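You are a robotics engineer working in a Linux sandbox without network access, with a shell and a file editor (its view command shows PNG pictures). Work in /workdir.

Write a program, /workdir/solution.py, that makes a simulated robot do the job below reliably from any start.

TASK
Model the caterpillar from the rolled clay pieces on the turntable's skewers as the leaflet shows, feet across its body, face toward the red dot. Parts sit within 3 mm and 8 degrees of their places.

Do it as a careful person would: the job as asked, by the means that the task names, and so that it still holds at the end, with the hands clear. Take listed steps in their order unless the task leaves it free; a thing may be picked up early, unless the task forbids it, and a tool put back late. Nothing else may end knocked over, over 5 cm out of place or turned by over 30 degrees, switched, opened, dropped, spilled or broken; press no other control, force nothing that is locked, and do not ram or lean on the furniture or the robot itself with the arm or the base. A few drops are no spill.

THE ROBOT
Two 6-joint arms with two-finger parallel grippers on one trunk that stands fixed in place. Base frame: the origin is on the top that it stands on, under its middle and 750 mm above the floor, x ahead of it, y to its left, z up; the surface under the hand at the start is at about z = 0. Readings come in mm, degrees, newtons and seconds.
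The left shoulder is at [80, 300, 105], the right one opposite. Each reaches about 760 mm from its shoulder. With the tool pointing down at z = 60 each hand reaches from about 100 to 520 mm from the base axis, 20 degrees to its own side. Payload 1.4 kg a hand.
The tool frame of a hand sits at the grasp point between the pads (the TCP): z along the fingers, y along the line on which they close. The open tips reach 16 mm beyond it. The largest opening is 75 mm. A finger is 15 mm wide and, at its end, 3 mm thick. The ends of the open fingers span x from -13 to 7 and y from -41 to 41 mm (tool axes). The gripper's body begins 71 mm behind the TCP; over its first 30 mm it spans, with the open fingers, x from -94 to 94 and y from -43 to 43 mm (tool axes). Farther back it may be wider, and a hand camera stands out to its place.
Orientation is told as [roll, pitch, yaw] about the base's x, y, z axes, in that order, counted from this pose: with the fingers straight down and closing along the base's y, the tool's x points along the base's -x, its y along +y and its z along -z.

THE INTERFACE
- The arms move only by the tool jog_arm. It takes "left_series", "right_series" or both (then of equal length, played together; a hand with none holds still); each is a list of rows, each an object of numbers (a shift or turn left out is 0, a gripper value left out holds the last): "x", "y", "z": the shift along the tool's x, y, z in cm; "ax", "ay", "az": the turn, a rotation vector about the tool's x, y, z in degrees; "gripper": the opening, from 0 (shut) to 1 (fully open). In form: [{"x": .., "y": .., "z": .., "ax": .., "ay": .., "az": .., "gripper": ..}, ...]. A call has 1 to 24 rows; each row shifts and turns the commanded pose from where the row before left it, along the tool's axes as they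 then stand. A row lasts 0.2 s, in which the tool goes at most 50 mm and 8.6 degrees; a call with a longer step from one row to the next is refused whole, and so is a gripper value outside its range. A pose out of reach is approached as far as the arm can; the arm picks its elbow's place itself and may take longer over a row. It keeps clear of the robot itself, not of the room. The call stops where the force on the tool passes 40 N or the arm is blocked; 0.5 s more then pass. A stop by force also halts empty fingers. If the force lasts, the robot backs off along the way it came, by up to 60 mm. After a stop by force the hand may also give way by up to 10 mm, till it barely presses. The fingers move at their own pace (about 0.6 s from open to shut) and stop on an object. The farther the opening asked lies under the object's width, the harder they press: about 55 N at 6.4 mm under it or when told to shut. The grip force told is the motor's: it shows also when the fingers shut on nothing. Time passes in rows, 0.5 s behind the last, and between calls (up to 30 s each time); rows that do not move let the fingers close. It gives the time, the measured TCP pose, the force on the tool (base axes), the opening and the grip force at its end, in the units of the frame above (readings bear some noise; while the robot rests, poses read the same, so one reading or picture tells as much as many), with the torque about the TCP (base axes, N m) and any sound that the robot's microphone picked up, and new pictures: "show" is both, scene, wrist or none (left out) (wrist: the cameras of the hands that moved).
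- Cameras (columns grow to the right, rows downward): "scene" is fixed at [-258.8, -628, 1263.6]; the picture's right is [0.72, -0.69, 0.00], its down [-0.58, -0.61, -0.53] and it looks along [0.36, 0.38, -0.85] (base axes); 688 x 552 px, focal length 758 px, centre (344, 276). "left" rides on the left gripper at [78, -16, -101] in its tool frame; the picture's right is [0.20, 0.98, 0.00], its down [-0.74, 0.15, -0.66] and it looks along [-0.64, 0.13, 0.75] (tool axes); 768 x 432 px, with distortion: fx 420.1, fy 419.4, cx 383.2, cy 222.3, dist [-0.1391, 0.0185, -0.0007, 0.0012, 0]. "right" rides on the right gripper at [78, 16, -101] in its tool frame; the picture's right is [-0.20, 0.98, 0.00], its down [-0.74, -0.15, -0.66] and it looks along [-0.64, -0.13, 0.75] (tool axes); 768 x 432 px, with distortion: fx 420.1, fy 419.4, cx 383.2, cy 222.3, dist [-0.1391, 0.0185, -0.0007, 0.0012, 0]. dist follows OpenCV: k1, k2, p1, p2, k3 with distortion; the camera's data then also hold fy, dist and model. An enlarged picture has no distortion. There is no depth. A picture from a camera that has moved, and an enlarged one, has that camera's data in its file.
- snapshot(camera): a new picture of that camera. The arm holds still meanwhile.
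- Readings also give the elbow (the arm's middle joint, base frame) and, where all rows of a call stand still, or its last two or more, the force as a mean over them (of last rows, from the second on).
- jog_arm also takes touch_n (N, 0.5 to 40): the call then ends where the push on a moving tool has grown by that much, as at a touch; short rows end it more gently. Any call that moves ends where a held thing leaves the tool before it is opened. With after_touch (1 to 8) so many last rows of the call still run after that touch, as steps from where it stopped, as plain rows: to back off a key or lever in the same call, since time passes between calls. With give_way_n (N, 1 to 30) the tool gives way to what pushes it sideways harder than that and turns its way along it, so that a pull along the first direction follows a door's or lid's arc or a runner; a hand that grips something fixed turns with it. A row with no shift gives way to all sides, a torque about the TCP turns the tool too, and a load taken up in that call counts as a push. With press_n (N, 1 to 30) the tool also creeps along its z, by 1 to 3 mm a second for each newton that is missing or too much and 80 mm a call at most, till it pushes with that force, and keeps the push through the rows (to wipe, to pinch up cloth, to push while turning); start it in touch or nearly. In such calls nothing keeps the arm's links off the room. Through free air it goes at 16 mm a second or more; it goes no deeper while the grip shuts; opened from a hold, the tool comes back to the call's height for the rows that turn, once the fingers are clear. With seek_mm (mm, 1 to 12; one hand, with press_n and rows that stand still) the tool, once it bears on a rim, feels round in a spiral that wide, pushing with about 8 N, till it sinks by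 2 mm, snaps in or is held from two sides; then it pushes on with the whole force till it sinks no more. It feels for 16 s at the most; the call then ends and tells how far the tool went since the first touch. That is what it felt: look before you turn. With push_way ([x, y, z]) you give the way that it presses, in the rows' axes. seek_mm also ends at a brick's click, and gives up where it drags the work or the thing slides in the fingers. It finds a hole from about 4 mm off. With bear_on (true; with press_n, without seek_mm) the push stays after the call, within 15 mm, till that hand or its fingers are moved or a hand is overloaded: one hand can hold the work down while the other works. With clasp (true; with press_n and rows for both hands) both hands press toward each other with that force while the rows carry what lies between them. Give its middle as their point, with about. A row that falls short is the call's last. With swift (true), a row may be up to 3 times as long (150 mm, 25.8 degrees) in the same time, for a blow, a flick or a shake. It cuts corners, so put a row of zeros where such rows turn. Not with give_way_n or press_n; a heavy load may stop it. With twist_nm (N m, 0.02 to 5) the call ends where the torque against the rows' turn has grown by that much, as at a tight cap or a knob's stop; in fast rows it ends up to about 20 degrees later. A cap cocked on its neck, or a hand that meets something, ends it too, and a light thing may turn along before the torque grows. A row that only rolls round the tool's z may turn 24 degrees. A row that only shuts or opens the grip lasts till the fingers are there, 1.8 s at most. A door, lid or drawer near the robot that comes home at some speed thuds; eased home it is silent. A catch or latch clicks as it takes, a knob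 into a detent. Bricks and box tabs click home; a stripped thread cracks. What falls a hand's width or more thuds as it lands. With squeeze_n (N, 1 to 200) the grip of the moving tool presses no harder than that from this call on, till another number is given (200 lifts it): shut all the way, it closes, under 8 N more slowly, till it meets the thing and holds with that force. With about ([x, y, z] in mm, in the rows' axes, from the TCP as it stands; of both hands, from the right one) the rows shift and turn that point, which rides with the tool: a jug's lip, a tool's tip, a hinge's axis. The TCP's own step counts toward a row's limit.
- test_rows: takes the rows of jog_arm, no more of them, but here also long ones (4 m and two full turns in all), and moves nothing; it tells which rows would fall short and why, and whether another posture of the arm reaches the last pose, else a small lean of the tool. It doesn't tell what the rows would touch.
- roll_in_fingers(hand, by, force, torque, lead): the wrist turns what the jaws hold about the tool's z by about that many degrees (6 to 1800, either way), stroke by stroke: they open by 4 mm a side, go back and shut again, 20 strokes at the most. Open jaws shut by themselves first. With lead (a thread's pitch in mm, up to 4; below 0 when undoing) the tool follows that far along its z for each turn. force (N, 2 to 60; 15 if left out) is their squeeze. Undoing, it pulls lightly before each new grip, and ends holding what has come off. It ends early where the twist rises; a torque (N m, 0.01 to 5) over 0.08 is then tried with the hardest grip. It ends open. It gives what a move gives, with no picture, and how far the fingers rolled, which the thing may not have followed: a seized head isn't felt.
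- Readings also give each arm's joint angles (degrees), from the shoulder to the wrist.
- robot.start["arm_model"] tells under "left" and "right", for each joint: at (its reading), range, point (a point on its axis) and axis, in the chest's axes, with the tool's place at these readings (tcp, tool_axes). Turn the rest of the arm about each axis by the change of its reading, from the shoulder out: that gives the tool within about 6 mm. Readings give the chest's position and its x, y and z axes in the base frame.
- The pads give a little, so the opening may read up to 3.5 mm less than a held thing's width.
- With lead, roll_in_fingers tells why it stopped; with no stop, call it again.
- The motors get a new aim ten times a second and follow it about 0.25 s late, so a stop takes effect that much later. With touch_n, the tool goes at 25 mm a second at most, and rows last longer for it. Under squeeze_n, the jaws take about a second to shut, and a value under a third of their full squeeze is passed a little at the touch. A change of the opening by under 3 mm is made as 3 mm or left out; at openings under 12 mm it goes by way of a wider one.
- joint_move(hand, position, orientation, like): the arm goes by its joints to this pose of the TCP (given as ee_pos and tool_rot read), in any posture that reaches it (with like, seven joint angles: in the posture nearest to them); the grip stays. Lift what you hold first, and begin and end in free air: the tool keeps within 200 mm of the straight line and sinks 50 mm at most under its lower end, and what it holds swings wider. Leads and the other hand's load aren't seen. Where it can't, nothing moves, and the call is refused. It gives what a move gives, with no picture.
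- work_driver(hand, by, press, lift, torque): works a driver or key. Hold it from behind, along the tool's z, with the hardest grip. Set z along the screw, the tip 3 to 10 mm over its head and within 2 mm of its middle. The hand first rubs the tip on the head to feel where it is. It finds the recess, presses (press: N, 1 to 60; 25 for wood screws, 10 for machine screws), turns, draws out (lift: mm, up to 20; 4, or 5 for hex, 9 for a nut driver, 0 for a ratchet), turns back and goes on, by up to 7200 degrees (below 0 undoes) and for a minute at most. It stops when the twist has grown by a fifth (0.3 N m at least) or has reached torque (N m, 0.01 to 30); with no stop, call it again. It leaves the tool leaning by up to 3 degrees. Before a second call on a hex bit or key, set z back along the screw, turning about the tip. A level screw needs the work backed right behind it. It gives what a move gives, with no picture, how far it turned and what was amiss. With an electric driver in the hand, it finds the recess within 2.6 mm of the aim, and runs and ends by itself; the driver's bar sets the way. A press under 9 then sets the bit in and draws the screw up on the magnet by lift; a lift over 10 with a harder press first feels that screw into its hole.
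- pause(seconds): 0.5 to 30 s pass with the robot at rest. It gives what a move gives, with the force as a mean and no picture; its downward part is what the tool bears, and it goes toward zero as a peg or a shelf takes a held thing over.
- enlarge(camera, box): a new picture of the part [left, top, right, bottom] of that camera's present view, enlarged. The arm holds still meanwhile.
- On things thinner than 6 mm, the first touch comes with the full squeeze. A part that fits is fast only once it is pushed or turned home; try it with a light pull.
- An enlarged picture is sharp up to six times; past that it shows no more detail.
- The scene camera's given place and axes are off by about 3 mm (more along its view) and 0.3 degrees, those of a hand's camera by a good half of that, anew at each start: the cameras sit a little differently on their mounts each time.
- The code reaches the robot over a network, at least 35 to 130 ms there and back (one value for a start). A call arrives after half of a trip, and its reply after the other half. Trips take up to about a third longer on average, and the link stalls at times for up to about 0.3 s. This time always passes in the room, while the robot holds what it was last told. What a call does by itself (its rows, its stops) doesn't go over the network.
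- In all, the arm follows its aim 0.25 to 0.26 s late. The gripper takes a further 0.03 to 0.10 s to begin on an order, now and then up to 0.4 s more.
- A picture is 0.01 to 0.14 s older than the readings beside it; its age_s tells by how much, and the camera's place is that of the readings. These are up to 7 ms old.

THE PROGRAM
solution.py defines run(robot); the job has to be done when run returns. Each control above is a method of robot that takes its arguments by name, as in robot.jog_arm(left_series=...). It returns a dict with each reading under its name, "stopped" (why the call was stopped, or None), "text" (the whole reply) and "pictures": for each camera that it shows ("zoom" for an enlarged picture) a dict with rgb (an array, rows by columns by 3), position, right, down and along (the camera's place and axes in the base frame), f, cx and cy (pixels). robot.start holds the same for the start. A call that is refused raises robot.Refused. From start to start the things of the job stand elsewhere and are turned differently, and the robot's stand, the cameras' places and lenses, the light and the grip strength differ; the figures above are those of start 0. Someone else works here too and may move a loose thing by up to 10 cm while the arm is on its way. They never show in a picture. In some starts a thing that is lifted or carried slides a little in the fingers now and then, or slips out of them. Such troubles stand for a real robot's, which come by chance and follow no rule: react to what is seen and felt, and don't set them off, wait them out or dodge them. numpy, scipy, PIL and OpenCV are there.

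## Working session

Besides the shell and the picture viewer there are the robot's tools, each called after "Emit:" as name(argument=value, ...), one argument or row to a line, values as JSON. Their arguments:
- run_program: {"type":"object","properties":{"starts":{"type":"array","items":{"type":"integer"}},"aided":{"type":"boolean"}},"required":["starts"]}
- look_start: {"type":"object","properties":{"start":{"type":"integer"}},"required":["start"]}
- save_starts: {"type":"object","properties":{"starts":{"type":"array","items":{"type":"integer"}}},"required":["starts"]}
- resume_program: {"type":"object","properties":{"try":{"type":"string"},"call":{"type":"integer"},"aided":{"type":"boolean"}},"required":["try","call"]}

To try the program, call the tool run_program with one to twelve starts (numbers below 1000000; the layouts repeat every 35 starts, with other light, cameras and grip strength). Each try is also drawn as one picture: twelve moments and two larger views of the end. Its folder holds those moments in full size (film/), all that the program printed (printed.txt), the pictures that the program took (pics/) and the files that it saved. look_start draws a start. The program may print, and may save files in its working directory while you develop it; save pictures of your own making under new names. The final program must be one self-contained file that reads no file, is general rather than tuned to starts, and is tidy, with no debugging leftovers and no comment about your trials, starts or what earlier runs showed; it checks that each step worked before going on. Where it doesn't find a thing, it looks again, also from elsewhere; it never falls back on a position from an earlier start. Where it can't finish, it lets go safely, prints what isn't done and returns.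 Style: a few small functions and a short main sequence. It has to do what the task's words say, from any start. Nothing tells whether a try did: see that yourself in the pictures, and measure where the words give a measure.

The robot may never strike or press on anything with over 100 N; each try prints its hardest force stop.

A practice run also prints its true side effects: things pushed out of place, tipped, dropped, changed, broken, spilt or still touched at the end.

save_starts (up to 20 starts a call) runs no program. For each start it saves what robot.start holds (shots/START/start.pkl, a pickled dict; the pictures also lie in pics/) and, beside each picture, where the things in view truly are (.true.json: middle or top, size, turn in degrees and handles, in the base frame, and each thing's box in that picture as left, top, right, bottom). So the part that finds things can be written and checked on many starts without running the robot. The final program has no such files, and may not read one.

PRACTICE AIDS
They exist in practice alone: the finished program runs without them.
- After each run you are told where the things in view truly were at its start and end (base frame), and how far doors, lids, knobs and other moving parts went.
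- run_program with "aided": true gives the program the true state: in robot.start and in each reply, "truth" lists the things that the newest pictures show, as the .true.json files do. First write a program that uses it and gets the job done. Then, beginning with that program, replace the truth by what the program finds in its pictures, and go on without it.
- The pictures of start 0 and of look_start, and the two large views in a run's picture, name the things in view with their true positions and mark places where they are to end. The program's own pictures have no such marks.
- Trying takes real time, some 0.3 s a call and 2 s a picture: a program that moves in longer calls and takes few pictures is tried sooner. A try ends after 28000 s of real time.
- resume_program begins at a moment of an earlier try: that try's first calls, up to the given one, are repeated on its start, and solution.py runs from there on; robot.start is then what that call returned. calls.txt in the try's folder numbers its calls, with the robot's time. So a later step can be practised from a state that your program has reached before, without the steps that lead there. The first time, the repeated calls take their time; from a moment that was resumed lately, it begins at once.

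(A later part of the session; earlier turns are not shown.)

```bash
cd /workdir && cat src/a_geo.py src/c_models.py src/d_arm.py
```

```text
"""Model the clay caterpillar on the turntable's skewers.

The hand cameras do all the seeing: models of the things are fitted to the edges in their pictures. Views of the
turntable first teach each arm how its readings are off. Then each part in the leaflet's order is found, taken (and
regripped if it lies the wrong way), threaded on and inspected. The steps are at the end of this file.
"""
from contextlib import suppress
from copy import copy

import cv2
import numpy as np
from scipy.spatial import ConvexHull
from scipy.spatial.transform import Rotation

# ---------------------------------------------------------------- geometry
# Lengths are mm and angles degrees; a pose is a 4 x 4 matrix, or a stack of them.

X, Y, Z = np.eye(3)
DICE = np.random.default_rng(0)


def norm(v):
    return np.linalg.norm(v, axis=-1)


def unit(v):
    return v / (norm(v)[..., None] + 1e-12)


def pose(place=(0, 0, 0), axes=np.eye(3)):
    T = np.zeros(np.broadcast_shapes(np.shape(place)[:-1], np.shape(axes)[:-2]) + (4, 4))
    T[..., :3, :3], T[..., :3, 3], T[..., 3, 3] = axes, place, 1
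    return T


def twist(v):
    """The pose for a shift and a rotation vector, six numbers."""
    v = np.asarray(v, float)
    axes = Rotation.from_rotvec(np.radians(v[..., 3:]).reshape(-1, 3)).as_matrix()
    return pose(v[..., :3], axes.reshape(v.shape[:-1] + (3, 3)))


def untwist(T):
    turns = Rotation.from_matrix(T[..., :3, :3].reshape(-1, 3, 3)).as_rotvec(degrees=True)
    return np.concatenate([T[..., :3, 3], turns.reshape(T.shape[:-2] + (3,))], -1)


def turn(axis, by):
    return twist(np.multiply.outer(by, np.r_[0, 0, 0, axis]))


def inv(T):
    axes = T[..., :3, :3].swapaxes(-1, -2)
    return pose(-(axes @ T[..., :3, 3:])[..., 0], axes)


def apply(T, points):
    points = np.asarray(points, float)
    moved = np.atleast_2d(points) @ T[..., :3, :3].swapaxes(-1, -2) + T[..., None, :3, 3]
    return moved[..., 0, :] if points.ndim == 1 else moved


def grid(*ranges):
    return np.stack(np.meshgrid(*ranges, indexing='ij'), -1).reshape(-1, len(ranges))


def angle(a, b):
    return np.degrees(np.arccos(np.clip((unit(a) * unit(b)).sum(-1), -1, 1)))


def gap(A, B):
    """Distance and angle between two poses."""
    v = untwist(inv(A) @ B)
    return norm(v[..., :3]), norm(v[..., 3:])


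# ---------------------------------------------------------------- kinematics

DOWN = turn(Y, 180)
TOOL = DOWN @ pose([44, 0, 166.4])
BASES = {'left': pose([60, 300, 105]), 'right': pose([60, -300, 105])}
# For each joint: its offset from the one before, its axis and its reading when straight.
LINKS = [((0, 0, 0), Z, 0), ((20, 0, 0), Y, 0), ((0, 0, 264), Y, 90),
         ((245, 0, 60), Y, 90), ((0, 0, -74), X, 0), ((0, 0, 0), Z, 0)]
LOWEST = np.array([-148, -88, 23, -88, -88, -118])  # the elbow is kept short of the full stretch
HIGHEST = np.array([148, 118, 175, 88, 88, 118])


def link_poses(base, q):
    poses = []
    for i, (offset, axis, zero) in enumerate(LINKS):
        base = base @ pose(offset) @ turn(axis, q[..., i] - zero)
        poses.append(base)
    return poses


def forward(base, q):
    return link_poses(base, q)[-1] @ TOOL


def backward(base, T):
    """The joint angles for tool poses; out of reach, the elbow lies beyond its limit."""
    wrist = inv(base) @ T @ inv(TOOL)
    x, y, z = np.moveaxis(wrist[..., :3, 3], -1, 0)
    yaw = np.degrees(np.arctan2(y, x))
    wrist = turn(Z, -yaw) @ wrist
    side = -np.degrees(np.arcsin(np.clip(wrist[..., 1, 2], -1, 1)))
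    pitch = np.arctan2(wrist[..., 0, 2], wrist[..., 2, 2])
    out, up = np.hypot(x, y) - 20 + 74 * np.sin(pitch), z + 74 * np.cos(pitch)
    bend = np.arccos(np.clip((out ** 2 + up ** 2 - 264 ** 2 - 252.24 ** 2) / (2 * 264 * 252.24), -1, 1))
    shoulder = np.degrees(np.arctan2(out, up) - np.arctan2(252.24 * np.sin(bend), 264 + 252.24 * np.cos(bend)))
    elbow = np.degrees(bend) + 13.76
    wrist = turn(X, -side) @ turn(Y, -np.degrees(pitch)) @ wrist
    roll = np.degrees(np.arctan2(wrist[..., 1, 0], wrist[..., 0, 0]))
    return np.stack([yaw, shoulder, elbow, np.degrees(pitch) + 180 - shoulder - elbow, side, roll], -1)


def gravity_torques(q):
    links = link_poses(pose(), q)
    masses = [(1, 1.3, (0, 0, 132)), (2, 1.0, (122, 0, 30)), (4, 0.45, (0, 0, 0)), (5, 1.0, (0, 0, -50))]
    return np.stack([
        sum((np.cross(apply(links[k], at) - links[j][..., :3, 3], -9.81e-3 * kg * Z)
             * (links[j][..., :3, :3] @ LINKS[j][1])).sum(-1) for k, kg, at in masses if k >= j)
        for j in range(6)], -1)


# ---------------------------------------------------------------- the things
# Shapes serve for seeing them; beads, rows of (x, y, z, radius), for keeping clear of them.

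def chain(start, end, radius, count):
    return np.c_[np.linspace(start, end, count), np.full(count, radius)]


def carry(T, beads):
    moved = apply(T, beads[:, :3])
    return np.concatenate([moved, np.broadcast_to(beads[:, 3:], moved.shape[:-1] + (1,))], -1)


def ring(radius, at, facing, spacing=1):
    return Shape(lathe([(radius, 0)], at), spacing, facing)


FINGER = np.array([(16, -5, 3), (-12, -29, 7), (-33, -46, 14), (-62, -94, 22)])  # z, back edge's x, thickness
HAND_BEADS = np.vstack([chain((-44, 0, -100), (-44, 0, -200), 34, 4), chain((-10, 0, -122), (60, 0, -114), 16, 4),
                        chain((88, -17, -110), (88, 17, -110), 20, 2), chain((-85, -25, -100), (-85, 25, -100), 16, 3)])


def hand_shapes(width):
    sections = [grid([back, 7], [width / 2, width / 2 + thick], [z]) for z, back, thick in FINGER]
    fingers = [Shape(np.vstack(pair) * [1, side, 1]) for pair in zip(sections, sections[1:]) for side in (1, -1)]
    return fingers + [Shape(grid([-94, 9], np.array([-1, 1]) * max(56, width / 2 + 25), [-62, -95]))]


def hand_corners(width):
    z = np.array([16, 11, 5, -3, -12, -33, -62, -95])
    backs, thicks = (np.interp(-z, -FINGER[:, 0], FINGER[:, i]) for i in (1, 2))
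    return np.vstack([grid([back, (back + 7) / 2, 7], np.outer([1, -1], [width / 2, width / 2 + thick]).ravel(), [h],
                           [(16 - h) / 20]) for h, back, thick in zip(z, backs, thicks)])


BOARD_TOP, TURNTABLE_TOP = 10, 46
WOOD = np.array([0.24, 0.39, 0.29])
DOT = np.array([0, -91.9, 0.2])
SKEWERS = np.array([(-57.7, -3.7, 92), (-7.7, 6.3, 66.9), (37.1, 2.2, 60.6), (75, -7.9, 54.6)])  # their tips
TURNTABLE = [Shape(lathe([(111.2, -0.4)], count=360), 4, Z), ring(7.9, DOT, Z, 2.2),
             *[Shape(lathe([(2.35, 0), (2.35, h - 3), (1, h)], (x, y, 0), 24), 1.6) for x, y, h in SKEWERS]]
TURNTABLE_SOLID = Shape(lathe([(115, 0), (115, -36)], count=16))
SKEWER_BEADS = np.vstack([chain((x, y, 2), (x, y, h - 2), 2.6, int(h / 5)) for x, y, h in SKEWERS])
HOLDERS = [(29, -275, 0), (29, -335, 0)]
HOLDER_BEADS = np.vstack([np.c_[lathe([(6.5, 19.5)], at, 8), np.full(8, 5.5)] for at in HOLDERS])
BOARD = [Shape(grid([-160, 160], [-400, 400], [BOARD_TOP]), 10, Z),
         *[ring(radius, np.add(at, 24 * Z), Z, 2) for at in HOLDERS for radius in (3, 11)]]
BOARD_SOLID = Shape(grid([-160, 160], [-400, 400], [0, BOARD_TOP]))
LEAFLET = [Shape([(0, -210, 0), (0, 210, 0), (145, 210, 265), (145, -210, 265)], 8, unit(np.array([-265, 0, 145])))]
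LEAFLET_SOLID = Shape(np.vstack([grid([0, 193], [-210, 210], [0]), grid([138, 150], [-210, 210], [265])]))
WALL_SOLID = Shape(grid([205, 400], [-1500, 1500], [0, 1500]))
PLATE_GUARD = Shape(grid([-38, 38], [-105, 105], [-105, -60]))  # the robot keeps its hands out of this, under each arm
MAST_SOLIDS = [Shape(lathe([(49, 0), (49, 40), (44, 75)], count=16)),
               Shape(np.vstack([lathe([(26, 60)], count=12), lathe([(26, 600)], (-180, 0, 0), 12)]))]


class Kind:
    """A sort of part. Its origin is where the fingers pinch it, and its z axis runs up the hole. Its underside is
    `foot` below the origin, the fingertips go `tip_room` past it, and a spin by `period` makes no odds."""

    def __init__(self, name, tint, foot, shapes, beads, tip_room, period=15):
        self.name, self.tint, self.foot, self.shapes, self.period = name, np.array(tint), foot, shapes, period
        self.beads = np.array(beads, float)
        self.radius = (norm(self.beads[:, :3]) + self.beads[:, 3]).max()
        self.girth, self.tip_room = min(self.radius, 2.5 * self.beads[0, 3]), tip_room
        self.solids = [shape for shape in shapes if shape.facing is None]
        self.skin = np.vstack([shape.points[::3] for shape in self.solids])
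        marks = [(shape.points.mean(0), shape) for shape in shapes if shape.facing is not None]
        self.circles = np.array([[*bead, 0, 0, 0] for bead in self.beads]
                                + [[*at, norm(shape.points - at).max(), *shape.facing] for at, shape in marks])

    def height(self, poses):
        """How far the part reaches below its origin."""
        return -(poses[..., 2, :3] @ self.skin.T).min(-1)

    def difference(self, A, B):
        """The angle between two attitudes, but for spins that make no odds."""
        spin = angle(A[..., :3, 1], B[..., :3, 1]) + self.period / 2
        return np.maximum(angle(A[..., :3, 2], B[..., :3, 2]), abs(spin % self.period - self.period / 2))


def funnel(height):
    way = np.sign(height)
    return [ring(5.05, (0, 0, height), way * Z), ring(3, (0, 0, height - 2 * way), way * Z)]


def top_hole(radius, x=0):
    rim = lathe([(3, 0)], (x, 0, 0))
    rim[:, 2] = np.sqrt(radius ** 2 - norm(rim) ** 2)
    return Shape(rim, 0.8, unit(rim.mean(0)))


def eyeball(azimuth):
    T = turn(Z, azimuth) @ turn(X, 70.5)
    return Shape(apply(T, lathe(oval(4.45, 2.6, 0), (0, 0, 25.1), 24)), 1, unit(T[:3, 2] + Z / 7))


def ball(name, tint, radius, foot, marks, tip_room=8, period=15):
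    shapes = [Shape(lathe(oval(radius, radius, -foot)), radius / 10), *funnel(-foot), *marks]
    return Kind(name, tint, foot, shapes, [(0, 0, 0, radius)], tip_room, period)


GREY = ball('grey ball', (0.09, 0.13, 0.37), 25, 23.1, [top_hole(25)])
RED = ball('red ball', (0.57, 0.3, 0.28), 23, 21.1, [top_hole(23)])
CREAM = ball('cream ball', (0.05, 0.15, 0.45), 20, 17.2, [top_hole(20)])
BROWN = ball('brown ball', (0.34, 0.24, 0.22), 17, 14.4, [top_hole(17)])
BOBBLE = ball('bobble', (0.23, 0.87, 0.38), 10.5, 7.8, [], 3.5)
HEAD = ball('head', (-0.13, 0.51, 0.36), 26, 24,
            [top_hole(26, 12.5), top_hole(26, -12.5), eyeball(25), eyeball(-25)], period=360)
COLLAR = Kind('collar', (-0.49, -0.17, 0.31), 5.5,
              [Shape(lathe([(14.5 + r, z) for r, z in oval(5.5, 5.5)]), 2), *funnel(5.5), *funnel(-5.5)],
              np.c_[lathe([(14.5, 0)], count=12), np.full(12, 5.5)], 2.5)
FEET = Kind('pair of feet', (0.02, -0.02, 0.2), 6.5,
            [Shape(lathe([(9.4, 6.5), (9.8, 6.1), (9.8, -6.1), (9.4, -6.5)])), ring(9.6, (0, 0, 6.5), Z, 3),
             ring(3, (0, 0, 6.5), Z), ring(9.6, (0, 0, -6.5), -Z, 3), *funnel(-6.5),
             *[Shape(lathe(oval(9.45, 7.45, -5.45), (0, y, -1.05))) for y in (17.45, -17.45)],
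             *[ring(6.45, (0, y, -6.5), -Z, 2) for y in (17.45, -17.45)]],
            [(0, 17.5, -1, 9), (0, 0, 0, 9.8), (0, -17.5, -1, 9)], 3.5, 180)
FEELER = Kind('feeler', (0.75, 0.19, 0.27), 37.9,
              [Shape(lathe(oval(8.4, 8.4))), Shape(lathe([(2.45, -7), (2.45, -34.9), (1, -37.9)]), 0.8)],
              np.vstack([[(0, 0, 0, 8.4)], chain((0, 0, -13), (0, 0, -35.3), 2.45, 6)]), 4.5)
KINDS = [FEET, GREY, RED, CREAM, BROWN, BOBBLE, COLLAR, HEAD, FEELER]


class Part:
    """A part, its pose (in the room if loose, in the tool if held) and how sure that is, up to 1."""

    def __init__(self, kind, place, score=1):
        self.kind, self.pose, self.score = kind, place, score

    def examined(self):
        return self.score == 1

    def beads(self):
        return carry(self.pose, self.kind.beads if self.examined() else np.array([[0, 0, 0, self.kind.girth]]))


class Seat(Part):
    """Where a part belongs on the turntable, and by how much it is then threaded on."""

    def __init__(self, kind, place, depth):
        super().__init__(kind, pose(place))
        self.depth = depth


def skewered(kind, skewer, bottom):
    x, y, tip = SKEWERS[skewer]
    return Seat(kind, (x, y, bottom + kind.foot), tip - bottom)


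# The leaflet's steps, in their order.
HEAD_SEAT = skewered(HEAD, 0, 71.8)
SEATS = [*[skewered(FEET, i, 0) for i in range(4)],
         *[skewered(kind, i, 13) for i, kind in enumerate([GREY, RED, CREAM, BROWN])],
         skewered(BOBBLE, 1, 56.7), skewered(BOBBLE, 2, 49.8), skewered(BOBBLE, 3, 43.9),
         skewered(COLLAR, 0, 60.8), HEAD_SEAT,
         *[Seat(FEELER, apply(HEAD_SEAT.pose, (x, 0, 46.8)), 14.5) for x in (-12.5, 12.5)]]


# ---------------------------------------------------------------- the arms

class Trouble(Exception):
    """A step did not work out; looking again and another attempt may help."""


class OutOfReach(Trouble):
    """No posture was found for a step."""


class Crowded(Trouble):
    """There is no room for the fingers round a part."""


class Stopped(Trouble):
    """A move ended early."""


# How far the readings may be off: the arm's base, its joints' zeros, their sag per N m, the camera's mount.
DOUBTS = np.r_[30, 30, 1.5, 0.5, 0.7, 5, 0.6, 0.6, 2, 2, 2, 0.02, 0.1, 0.3, 0.6, 5, 1.7, 1.7, 1.7, 0.17, 0.17, 0.17]
PLAY = np.array([0.6, 0.6, 0.4, 0.1, 0.1, 0.15])  # what these errors leave unexplained in a view
CLEAR_RAY = unit(np.array([0, -0.27, 1]))  # the part of a hand camera's view that lies clear of the fingers


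def camera_pose(shot):
    return pose(shot['position'], np.transpose([shot['right'], shot['down'], shot['along']]))


def rows_through(poses):
    return [dict(zip(('x', 'y', 'z', 'ax', 'ay', 'az'), (row / [10, 10, 10, 1, 1, 1]).tolist()))
            for row in untwist(inv(poses[:-1]) @ poses[1:])]


class Arm:
    """One arm, moved in true poses: it learns from the turntable's looks how its readings are off."""

    def __init__(self, robot, side):
        self.robot, self.side, self.reply = robot, side, robot.start
        self.lens = robot.start['pictures'][side]
        self.given_mount = inv(self.reading()) @ camera_pose(self.lens)
        self.load = None
        self.forget()

    def forget(self):
        self.errors, self.doubt, self.cast = np.zeros(len(DOUBTS)), np.diag(DOUBTS ** 2), 0

    def reading(self):
        axes = Rotation.from_euler('xyz', self.reply[self.side + '_tool_rot'], degrees=True).as_matrix()
        return pose(self.reply[self.side + '_ee_pos'], axes) @ DOWN

    def width(self):
        return self.reply[self.side + '_gripper_width']

    def force(self):
        return np.array(self.reply[self.side + '_wrist_force'])

    def holds(self):
        return self.width() > 8

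    def base(self):
        return BASES[self.side] @ twist(self.errors[..., :6])

    def mount(self):
        return self.given_mount @ twist(self.errors[..., 16:])

    def joint_errors(self, q):
        return np.insert(self.errors[..., 6:11] + self.errors[..., 11:16] * gravity_torques(q)[1:], 0, 0, -1)

    def joints(self):
        q = backward(BASES[self.side], self.reading())
        return q + self.joint_errors(q)

    def tool(self):
        return forward(self.base(), self.joints())

    def eye(self):
        return self.tool() @ self.mount()

    def limits(self, margin=0):
        zeros = np.r_[0, self.errors[6:11]]
        return LOWEST + zeros + margin, HIGHEST + zeros - margin

    def room(self, q):
        lowest, highest = self.limits()
        return np.minimum(q - lowest, highest - q).min(-1)

    def learn(self, fit, truth):
        """A Kalman step from a thing that was seen at fit.pose and stands at truth; False if that cannot be."""
        seen, start, count = inv(self.eye()) @ fit.pose, self.errors, len(DOUBTS)
        noise = np.linalg.inv(fit.certainty) + np.diag(PLAY ** 2)
        for _ in range(3):
            errors = self.errors
            self.errors = errors + np.vstack([np.zeros(count), np.eye(count) * 1e-3])
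            misses = untwist(inv(truth) @ self.eye() @ seen)
            slopes = (misses[1:] - misses[0]).T / 1e-3
            miss = misses[0] + slopes @ (start - errors)
            spread = slopes @ self.doubt @ slopes.T + noise
            gain = self.doubt @ slopes.T @ np.linalg.inv(spread)
            self.errors = start - gain @ miss
        if miss @ np.linalg.solve(spread, miss) > 8 ** 2:
            self.errors = start
            return False
        self.doubt = self.doubt - gain @ slopes @ self.doubt
        return True

    def jog(self, rows, **options):
        try:
            self.reply = self.robot.jog_arm(**{self.side + '_series': rows}, **options)
        except self.robot.Refused as refusal:
            raise Trouble(f'the {self.side} arm refused: {refusal}') from refusal
        if self.reply['stopped']:
            raise Stopped(f"the {self.side} arm stopped: {self.reply['stopped']}")

    def as_read(self, path):
        """The readings along true joint angles that begin at the present ones."""
        poses = forward(BASES[self.side], np.array([q - self.joint_errors(q - self.joint_errors(q)) for q in path]))
        poses[0] = self.reading()
        return poses

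    def reaches(self, tools):
        """Whether the robot's own body leaves the way through these tool poses free."""
        first, *rest = backward(self.base(), np.array(tools))
        rows = rows_through(self.as_read([*np.linspace(self.joints(), first, 14), *rest]))
        with suppress(self.robot.Refused):
            return 'short' not in self.robot.test_rows(**{self.side + '_series': rows})['text']

    def follow(self, path, step, **options):
        poses = self.as_read(path)
        steps = untwist(inv(poses[:-1]) @ poses[1:])
        time = np.r_[0, np.cumsum(np.maximum(norm(steps[:, :3]) / step, norm(steps[:, 3:]) / 7) + 1e-9)]
        index, share = np.divmod(np.interp(np.linspace(0, time[-1], int(time[-1]) + 2), time, range(len(poses))), 1)
        index = index.astype(int)
        poses = poses[index] @ twist(np.vstack([steps, np.zeros(6)])[index] * share[:, None])
        for first in range(0, len(poses) - 1, 24):
            leg = poses[first:first + 25]
            self.jog(rows_through(leg), **options)
            if gap(self.reading(), leg[-1])[0] > 25:
                raise OutOfReach(f'the {self.side} arm falls short')

    def straight(self, goal, within=np.inf, step=15, **options):
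        """Go in a straight line, then take up what the soft joints leave of the way; if held up, stop pushing."""
        way = untwist(inv(self.tool()) @ goal)
        path = backward(self.base(), self.tool() @ twist(np.linspace(0, way, 2 + int(norm(way[:3]) / 10))))
        if self.room(path[-1]) < -2:
            raise OutOfReach(f'the {self.side} arm cannot reach there')
        free, lead = self.force(), np.zeros(3)
        self.follow(path, step, **options)
        for _ in range(7):
            miss = apply(inv(self.tool()), goal[:3, 3])
            lead += miss
            if norm(miss) < within:
                return
            if min(norm(self.force()), norm(self.force() - free)) > 4.5 or norm(lead) > 20:
                return self.jog(rows_through(pose([lead / 2, 0 * lead])))
            self.jog(rows_through(pose([0 * miss, miss])), **options)

    def shift(self, by):
        self.jog(rows_through(pose(np.linspace(0, by @ self.tool()[:3, :3], 7))))

    def grip(self, width, squeeze=5):
        self.jog([{'gripper': float(np.clip(width / 75, 0, 1))}], squeeze_n=squeeze)

    def look(self, point=None, radius=40):
        """A picture of the whole view, or one enlarged to show so many mm round a point."""
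        size = np.array(self.lens['rgb'].shape[1::-1])
        middle = half = size / 2
        if point is not None:
            seen = apply(inv(self.eye()), point)
            flat = seen[:2] / seen[2]
            middle = flat * np.polyval([*self.lens['dist'][1::-1], 1], flat @ flat) * self.lens['f']
            half = half * np.clip(radius * self.lens['f'] / seen[2] / half[1], 1 / 6, 1)
            middle = np.clip(middle + [self.lens['cx'], self.lens['cy']], half, size - half)
        box = np.r_[middle - half, middle + half].round().astype(int).tolist()
        shot = self.robot.enlarge(camera=self.side, box=box)['pictures']['zoom']
        picture = Picture(shot, self.eye(), [(hand_shapes(self.width()), self.tool())], self.cast)
        if self.load and point is None:
            return picture.behind(self.load.kind.solids, self.tool() @ self.load.pose)
        return picture
```

```bash
cd /workdir && cat /tmp/t12.py; cat dev/off.py; cat src/y_dev.py; cat mk.sh; ls runs | tail -30
```

```text
__name__='x'
exec(open('/workdir/dev/off.py').read())
room=offline('049_start85',40);room.built={s:s.pose for s in SEATS[:13]};room.loose=[]
for a in room.arms: a.errors=a.errors*0
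room.turntable=pose([376,-156,46])@turn(Z,-90);room.board=pose([356,-156,0]);room.leaflet=pose([556,-156,0])
on=onward_costs(room,SEATS[-1])
def dense(w):
    z=np.arange(-12,16.1,1.);b,t=(np.interp(-z,-FINGER[:,0],FINGER[:,i]) for i in(1,2))
    return np.vstack([grid(np.linspace(bb,7,12),np.outer([1,-1],[w/2,w/2+tt]).ravel(),[h]) for h,bb,tt in zip(z,b,t)])
cases={'160':(186.6,-397,-75+180,81),'160b':(183,-397,-75+180,81),'166':(187,-358,55+180,104),'166b':(187,-358,30+180,108),'157':(525,-243,9+180+45,104)}
if __name__=='x':
 for name,(x,y,yaw,tilt) in cases.items():
  part=Part(FEELER,pose([x,y,8.4])@turn(Z,yaw-30*(name[:3]=='160'))@turn(Y,tilt));print(name,'stick',(-part.pose[:3,2]).round(2).tolist())
  for pin in SQUARE,MAKESHIFT:
    tools,costs=grasp_costs(room,part,with_detour(on),pin)
    for i in np.argsort(costs,None)[:3]:
        b=np.unravel_index(i,costs.shape)
        if np.isinf(costs[b]): break
        T=tools[b[1:]];d=[BOARD_SOLID.distance(apply(inv(room.board)@T,dense(w))).min() for w in (27,22,17)]
        print('  ',len(pin),pin[b[1]][2:].tolist(),f'{costs[b]:.1f}',att(T),'y',T[:3,1].round(2).tolist(),'board',np.round(d,1).tolist(),'table',apply(T,dense(27))[:,2].min().round(1))
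for a in room.arms: a.reaches=lambda t:True
room.take_turn=lambda a:None
for name,(x,y,yaw,tilt) in cases.items():
    part=Part(FEELER,pose([x,y,8.4])@turn(Z,yaw-30*(name[:3]=='160'))@turn(Y,tilt));room.loose=[part];t=time.time()
    arm,T,way=best_shove(room,part);print(name,arm.side,att(T),apply(T,(1,0,16)),way,'x',T[:3,0],round(time.time()-t,1))
for kind,x,y,tilt in (FEET,161,300,90),(BOBBLE,130,-300,0),(COLLAR,174,-200,0),(GREY,60,-210,0),(FEET,690,230,0),(BOBBLE,376,-30,0):
    T=turn(Z,10)@turn(Y,tilt);part=Part(kind,pose([x,y,room.floor(np.array([x,y,0]))+kind.height(T)])@T);room.loose=[part];t=time.time()
    try: arm,T,way=best_shove(room,part);print(kind.name,arm.side,att(T),apply(T,(1,0,16)),way,'x',T[:3,0],round(time.time()-t,1))
    except Crowded as e: print(kind.name,x,y,e)
import os;os.makedirs('/tmp/off',exist_ok=True);os.chdir('/tmp/off')
exec(open('/workdir/solution.py').read())
def offline(run,index=-1):
    import glob
    class R:
        start=pickle.load(open(glob.glob(f'/workdir/runs/{run}')[0]+'/start.pkl','rb'));Refused=Exception
    return resumed(R,run,index)

import resource,pickle,time,sys,traceback
np.set_printoptions(precision=1,suppress=True,linewidth=200)
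LOG=[];DEV={'t':0,'calls':0,'room':None,'truth':None}
NAMES={'pair of clay feet':FEET,'grey clay ball':GREY,'red clay ball':RED,'cream clay ball':CREAM,'brown clay ball':BROWN,'yellow clay bobble':BOBBLE,'blue clay collar':COLLAR,'green clay head':HEAD,'red clay feeler':FEELER}
_file=open('dev.txt','w')
def note(*a): print(f"[{DEV['calls']} t{DEV['t']:.0f} v{len(LOG)-1}]",*a,file=_file,flush=True)
class Spy:
    def __init__(s,robot): s.robot=robot;s.start=robot.start;s.Refused=robot.Refused
    def __getattr__(s,name):
        def call(**k):
            r=getattr(s.robot,name)(**k);DEV['calls']+=name!='test_rows';DEV['t']=r.get('t',DEV['t'])
            if r.get('pictures'): DEV['truth']=r.get('truth')
            if name=='test_rows' and 'short' in r['text'] and DEV.get('balk')!=DEV['calls']: DEV['balk']=DEV['calls'];note('      balk',r['text'][:110])
            if r.get('stopped'): note('STOP',r['stopped'])
            if 'sound' in r.get('text','').lower(): note('SOUND',[l for l in r['text'].split('\n') if 'sound' in l.lower()])
            return r
        return call
_look=Arm.look
def look(arm,point=None,radius=40):
    pic=_look(arm,point,radius);fr=sys._getframe(1);tag=fr.f_code.co_name
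    if tag=='look_again': tag=fr.f_back.f_code.co_name
    f=f'v{len(LOG):03d}_{tag}.jpg';room=DEV['room']
    LOG.append(dict(file=f,tag=tag,f=pic.f,cx=pic.centre[0],cy=pic.centre[1],eye=pic.pose,tool=arm.tool(),width=arm.width(),side=arm.side,truth=DEV['truth'],reading=arm.reading(),point=point,cast=arm.cast,call=DEV['calls'],
        load=arm.load and (arm.load.kind.name,arm.load.pose.copy()),turntable=room.turntable,board=room.board,leaflet=room.leaflet,built=len(room.built),loose=[(p.kind.name,p.pose,p.score) for p in room.loose],errors=[a.errors.copy() for a in room.arms],fits=[]))
    cv2.imwrite(f,pic.rgb[:,:,::-1],[cv2.IMWRITE_JPEG_QUALITY,97,cv2.IMWRITE_JPEG_SAMPLING_FACTOR,cv2.IMWRITE_JPEG_SAMPLING_FACTOR_444])
    if len(LOG)%10==0: pickle.dump(LOG,open('log.pkl','wb'))
    return pic
Arm.look=look
_init=Room.__init__
def init(s,robot): _init(s,robot);DEV['room']=s
Room.__init__=init
_recognise=recognise
def recognise(picture,kind,guess,spread):
    fit=_recognise(picture,kind,guess,spread);LOG[-1]['fits'].append((kind.name,guess,spread,fit.pose,fit.quality,fit.marks))
    T=[t for t in DEV['truth'] or [] if NAMES.get(t['name']) is kind];t=min(T,key=lambda t:norm(t['centre']-fit.pose[:3,3]),default=None)
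    note('  ',LOG[-1]['tag'],kind.name,f'q{fit.quality:.2f} m{fit.marks} at',fit.pose[:3,3],f'tilt {angle(fit.pose[:3,2],Z):.0f} moved',(fit.pose-guess)[:3,3],f'{kind.difference(fit.pose,guess):.1f}',*(('true',t['centre'],t['tilt'],t['yaw']) if t else ()))
    return fit
_straight=Arm.straight
def straight(arm,goal,within=np.inf,*a,**k):
    n=DEV['calls'];L=sys._getframe(1).f_locals
    if 'left' in L and 'way' in L and within==1.5: DEV['seq']+=_step(L)+[tilts()];note('NUDGED',*DEV['seq'])
    try: return _straight(arm,goal,within,*a,**k)
    finally:
        if within<100: note('      straight',within,DEV['calls']-n,'err',(arm.tool()-goal)[:3,3],f'{gap(arm.tool(),goal)[1]:.1f}deg F',np.array(arm.reply[arm.side+'_wrist_force']),arm.width())
Arm.straight=straight
def spy(name,show):
    f=globals()[name]
    def g(*a,**k):
        try: r=f(*a,**k)
        except Trouble as e: note(name,'TROUBLE',type(e).__name__,e,[f.name for f in traceback.extract_tb(e.__traceback__) if f.name!='g']);raise
        s=show(r,*a)
        if s: note(name,*s)
        return r
    globals()[name]=g
def att(T): return f'pitch {np.degrees(np.arcsin(T[2,0]*.999999)):.0f} slant {np.degrees(np.arcsin(T[2,1])):.0f}'
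spy('best_grasp',lambda r,room,part,on:(part.kind.name,f"{DEV['cost']:.1f}",r[0].side,att(r[1]),r[2]))
spy('grasp_costs',lambda r,*a:DEV.update(cost=r[1].min()) or (('MAKESHIFT',r[1].min()) if len(r[0])>1 else None))
spy('best_seating',lambda r,*a:(att(r[0]),r[1]) if r else ('none',))
spy('best_rest',lambda r,room,arm,on:(r[:3,3],att(r),f'tilt {angle((r@arm.load.pose)[:3,2],Z):.0f}'))
spy('sight_turntable',lambda r,room,arm:(untwist(inv(room.turntable)@r),))
spy('calibrate',lambda r,room,arm:(arm.side,arm.errors,arm.cast*100))
spy('survey',lambda r,room:(len(room.loose),*[f'{p.kind.name[:5]} {p.score:.2f} {p.pose[:2,3].astype(int)}' for p in room.loose]))
spy('inspect',lambda r,room,seat:(seat.kind.name,r[1],(untwist(inv(room.turntable@seat.pose)@r[0].pose)) if r[0] else None,tilts()))
def tilts():
    F=sorted([t for t in DEV['truth'] or [] if 'feeler' in t['name'] and 165<t['centre'][2]<250],key=lambda t:-t['centre'][1])
    return '/'.join(str(t['tilt']) for t in F)
def _nudge_note(r,room,part,lean):
    w=r[2]@room.turntable[:3,:3];DEV['seq']=['xy'[abs(w).argmax()]+'-+'[int(w.sum()>0)],r[0].side[0]+att(r[1]).replace('pitch ','').replace(' slant ','/')];return (r[0].side,lean,r[2],att(r[1]))
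spy('best_nudge',_nudge_note)
spy('best_shove',lambda r,room,part:(part.kind.name,r[0].side,att(r[1]),'tip',apply(r[1],(1,0,16)),'way',r[2]))
def _step(L):
    if L['knob'] is None: return ['lost']
    k=L['lean']+(L['knob']-L['before'])[:3,3];return [f"{(L['arm'].tool()-L['start'])[:3,3]@L['way']:.1f}:{k@L['way']:.1f},{np.cross(Z,L['way'])@k:.1f}"]
_shift=Arm.shift
def shift(arm,by): DEV['seq']+=_step(sys._getframe(1).f_locals);_shift(arm,by)
Arm.shift=shift
_low=Room.low_way
def low_way(room,arm,goal):
    t=time.process_time()
    try: p=_low(room,arm,goal)
    except Trouble as e: note('low_way NONE');raise
    T=forward(arm.base(),p);note('low_way',f'{time.process_time()-t:.1f}s clear {np.min(room.clearances(arm,p,arm.width(),load=arm.load),0)[1:-1].min():.0f} z',T[::3,2,3].astype(int));return p
Room.low_way=low_way
spy('sight_seat',lambda r,*a:DEV.update(goal=r))
spy('put_on',lambda r,room,seat:(seat.kind.name,'DONE',f'cpu {time.process_time():.0f} rss {resource.getrusage(0).ru_maxrss//1024}'))
for _n in ('recover','verify'): spy(_n,lambda *a:None)
for _n in ('straighten','search','nudge','make_room','shove'): spy(_n,lambda *a:('done',))
_run=run
def run(robot):
    pickle.dump(robot.start,open('start.pkl','wb'))
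    try: _run(Spy(robot))
    except Exception: note(traceback.format_exc());print(traceback.format_exc()[-600:])
    pickle.dump(LOG,open('log.pkl','wb'));print('built',len(DEV['room'].built),'t',DEV['t'],'calls',DEV['calls'],'pics',len(LOG))
def resumed(robot,run,index):
    import glob,os
    run=glob.glob(f'/workdir/runs/{run}')[0];L=pickle.load(open(run+'/log.pkl','rb'));e=L[index]
    class R: start=pickle.load(open(run+'/start.pkl' if os.path.exists(run+'/start.pkl') else f"/workdir/shots/{run.split('start')[1]}/start.pkl",'rb'))
    room=Room(R);K={k.name:k for k in KINDS};K['feet']=FEET;spy=Spy(robot)
    room.turntable,room.board,room.leaflet=e['turntable'],e['board'],e['leaflet'];room.built={s:s.pose for s in SEATS[:e['built']]};room.true=dict.fromkeys(room.built,True)
    room.loose=[Part(K[k],T,s) for k,T,s in e['loose']];room.unseen=np.zeros((0,3))
    for a,er in zip(room.arms,e['errors']):
        a.errors,a.robot,a.reply=er,spy,robot.start;a.cast=[x['cast'] for x in L if x['side']==a.side][-1]
        if a.side==e['side']: room.busy=a;a.load=e['load'] and Part(K[e['load'][0]],e['load'][1])
    return room
def truth(name,near):
    return min([t for t in DEV['truth'] if name in t['name']],key=lambda t:norm(np.subtract(t['centre'],near)))
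#!/bin/sh
cd /workdir
if [ "$1" = final ]; then cat src/[a-w]_*.py > solution.py; else cat src/[a-w]_*.py src/y_dev.py > solution.py; fi
python3 -c "import ast;ast.parse(open('solution.py').read())"; wc -l solution.py
048_start58
048_start60
048_start62
048_start63
048_start64
048_start65
048_start66
048_start67
048_start68
049_start103
049_start72
049_start77
049_start82
049_start85
049_start89
050_start140
050_start141
050_start143
050_start144
050_start145
050_start146
051_start148
051_start149
051_start154
051_start156
051_start157
051_start160
051_start164
051_start166
051_start174
```

```bash
cd /workdir && cat dev/end.py dev/late.py; ls runs/051_start148 runs/051_start148/film; python3 dev/end.py 051_start148 051_start160 051_start164
```

```text
import sys,glob,cv2,numpy as np
rows=[]
for run in sys.argv[1:]:
  for d in sorted(glob.glob(f'/workdir/runs/{run}')):
    P=sorted(glob.glob(d+'/pics/*.png')+glob.glob(d+'/pics/*.jpg'),key=lambda p:int(p.split('/')[-1].split('_')[0]))[-6:]
    ims=[cv2.resize(cv2.imread(p),(620,349),interpolation=cv2.INTER_AREA) for p in (P[0],P[-3],P[-1])]
    cv2.putText(ims[0],d.split('/')[-1],(5,20),0,.7,(0,255,255),2);rows.append(np.hstack(ims))
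cv2.imwrite('/workdir/viz/m.png',np.vstack(rows))
import sys,glob,cv2,json,numpy as np
d=glob.glob(f'/workdir/runs/{sys.argv[1]}')[0]
P=sorted(glob.glob(d+'/pics/*_zoom.png'),key=lambda p:int(p.split('/')[-1].split('_')[0]))
def f(p):
    j=json.load(open(p[:-3]+'json'));return j.get('f') or j.get('focal_length') or j.get('fx')
P=[p for p in P if f(p)<600][-int(sys.argv[2]):];P=[P[int(i)] for i in np.linspace(0,len(P)-1,6)]
ims=[cv2.resize(cv2.imread(p),(620,349),interpolation=cv2.INTER_AREA) for p in P]
for im,p in zip(ims,P): cv2.putText(im,p.split('/')[-1],(5,20),0,.6,(0,255,255),2)
cv2.imwrite('/workdir/viz/m.png',np.vstack([np.hstack(ims[:3]),np.hstack(ims[3:])]))
runs/051_start148:
calls.txt
film
film.png
pics
printed.txt
solution.py

runs/051_start148/film:
00_0s.png
01_51s.png
02_88s.png
03_160s.png
04_223s.png
05_352s.png
06_489s.png
07_730s.png
08_853s.png
09_1056s.png
10_1234s.png
11_1484s.png
```

View /workdir/viz/m.png

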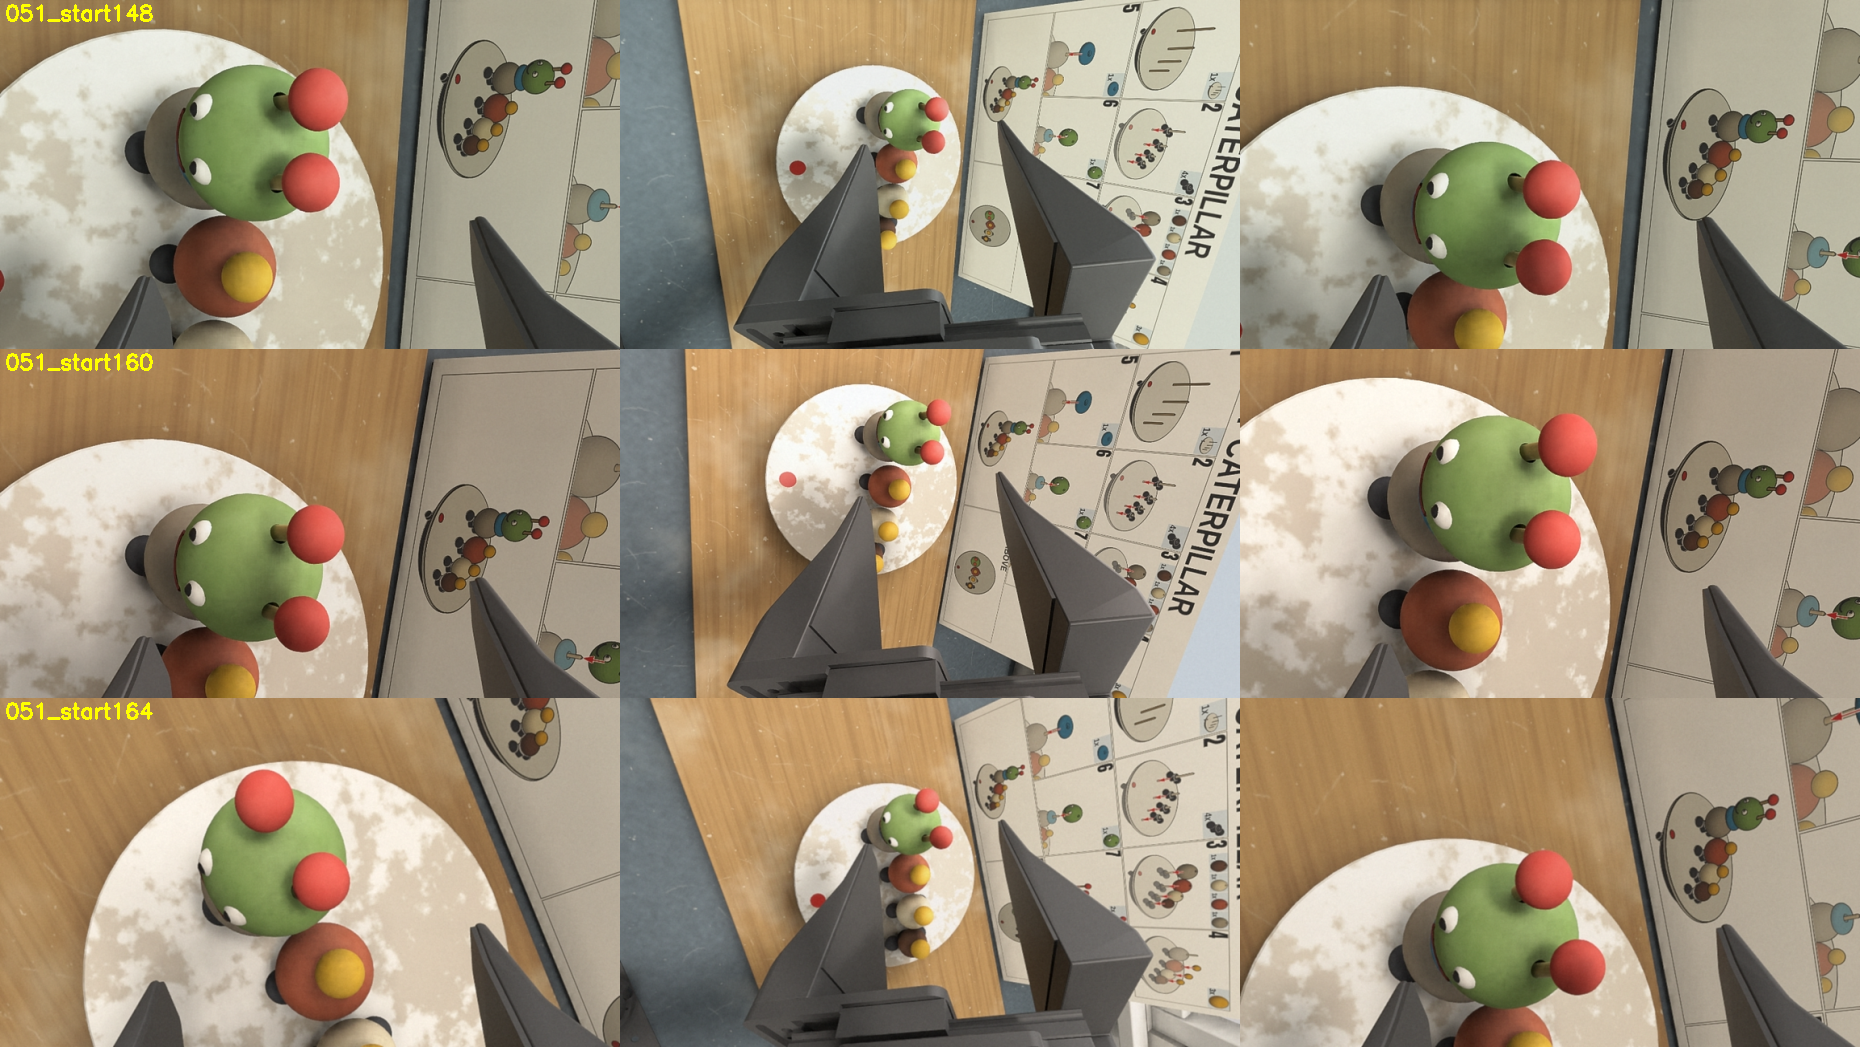

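```bash
cd /workdir && ./mk.sh && time python3 /tmp/t12.py
```

```text
1837 solution.py
160 stick [-0.26, -0.95, -0.16]
   9 [-2.5, 0.0, 0.0, 0.0] 42.8 pitch 4 slant 20 y [0.58, -0.74, 0.35] board [1.3, 0.6, -0.1] table 0.4
   9 [-2.5, 0.0, 0.0, 0.0] 42.8 pitch -4 slant -20 y [-0.58, 0.74, -0.35] board [1.3, 0.6, -0.1] table 0.4
   9 [-2.5, 10.0, 0.0, 0.0] 45.0 pitch -5 slant -18 y [-0.63, 0.71, -0.31] board [0.8, 0.2, -0.2] table 1.0
160b stick [-0.26, -0.95, -0.16]
   9 [-2.5, 0.0, 0.0, 12.0] 25.6 pitch 1 slant 16 y [0.89, -0.35, 0.28] board [0.3, 0.4, -0.0] table 1.8
   9 [-2.5, 0.0, 0.0, 12.0] 40.5 pitch 22 slant -13 y [-0.51, 0.83, -0.23] board [0.1, 0.3, 0.5] table 1.5
   9 [-2.5, -10.0, 0.0, 12.0] 40.9 pitch 11 slant -14 y [-0.39, 0.89, -0.23] board [1.2, 1.4, 1.6] table 1.6
166 stick [0.56, 0.79, 0.24]
   9 [-2.5, 0.0, 0.0, 0.0] 46.8 pitch 0 slant -18 y [-0.88, 0.36, -0.31] board [0.6, -0.1, -0.9] table 1.4
   9 [-2.5, 0.0, 0.0, 0.0] 46.8 pitch -0 slant 18 y [0.88, -0.36, 0.31] board [0.6, -0.1, -0.9] table 1.4
   9 [-2.5, 0.0, 0.0, -12.0] 47.0 pitch -28 slant -11 y [-0.53, 0.82, -0.2] board [-0.1, -0.0, 0.4] table 1.9
166b stick [0.82, 0.48, 0.31]
   9 [-2.5, 10.0, 0.0, 0.0] 23.0 pitch -28 slant -11 y [-0.53, 0.82, -0.2] board [-0.3, 0.0, 0.1] table 2.0
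   9 [-2.5, 0.0, 0.0, 0.0] 48.1 pitch 1 slant -22 y [-0.77, 0.52, -0.37] board [1.4, 0.5, -0.4] table 0.4
   9 [-2.5, 0.0, 0.0, -12.0] 49.0 pitch 0 slant -19 y [-0.76, 0.56, -0.33] board [0.9, 0.1, -0.7] table 1.1
157 stick [0.57, 0.78, 0.24]
   9 [-2.5, 10.0, 0.0, 0.0] 39.8 pitch -33 slant 12 y [-0.35, 0.92, 0.2] board [0.8, 1.3, 1.7] table 1.7
   9 [-2.5, 0.0, 0.0, 0.0] 41.5 pitch -32 slant 7 y [-0.42, 0.9, 0.12] board [-0.4, 0.2, 0.7] table 3.1
   9 [-2.5, 0.0, 0.0, 12.0] 41.6 pitch -29 slant 13 y [-0.24, 0.94, 0.23] board [2.4, 2.7, 2.9] table 1.5
160 right pitch -0 slant 0 [ 206.9 -408.7   12.5] [-0.9  0.5  0. ] x [-0.5 -0.9 -0. ] 14.4
160b right pitch -0 slant 0 [ 203.3 -408.7   12.5] [-0.9  0.5  0. ] x [-0.5 -0.9 -0. ] 13.6
166 right pitch -0 slant 0 [ 221.1 -358.    12.5] [-1.  0.  0.] x [-0. -1. -0.] 14.7
166b right pitch -0 slant 0 [ 214.1 -373.6   12.5] [-0.9  0.5  0. ] x [ 0.5  0.9 -0. ] 12.3
157 right pitch -0 slant 0 [ 510.8 -218.4   12.5] [ 0.5 -0.9  0. ] x [ 0.5 -0.9 -0. ] 7.5
pair of feet left pitch 10 slant 8 [161.  338.1  12.5] [-0. -1.  0.] x [ 0.  -1.   0.2] 5.7
bobble right pitch 17 slant -30 [ 107.5 -300.    12.5] [1. 0. 0.] x [0.2 0.9 0.3] 6.2
collar right pitch 20 slant 0 [ 174.  -231.8    5. ] [0. 1. 0.] x [0.  0.9 0.3] 4.4
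grey ball 60 -210 no way to push the grey ball
pair of feet left pitch -0 slant -30 [690.  268.2   5. ] [-0. -1.  0.] x [-0. -1. -0.] 2.1
bobble right pitch -19 slant -16 [353.5 -30.   22.5] [1. 0. 0.] x [-0.9 -0.1 -0.3] 8.3
real	2m2.533s
user	3m34.541s
sys	0m0.833s
```

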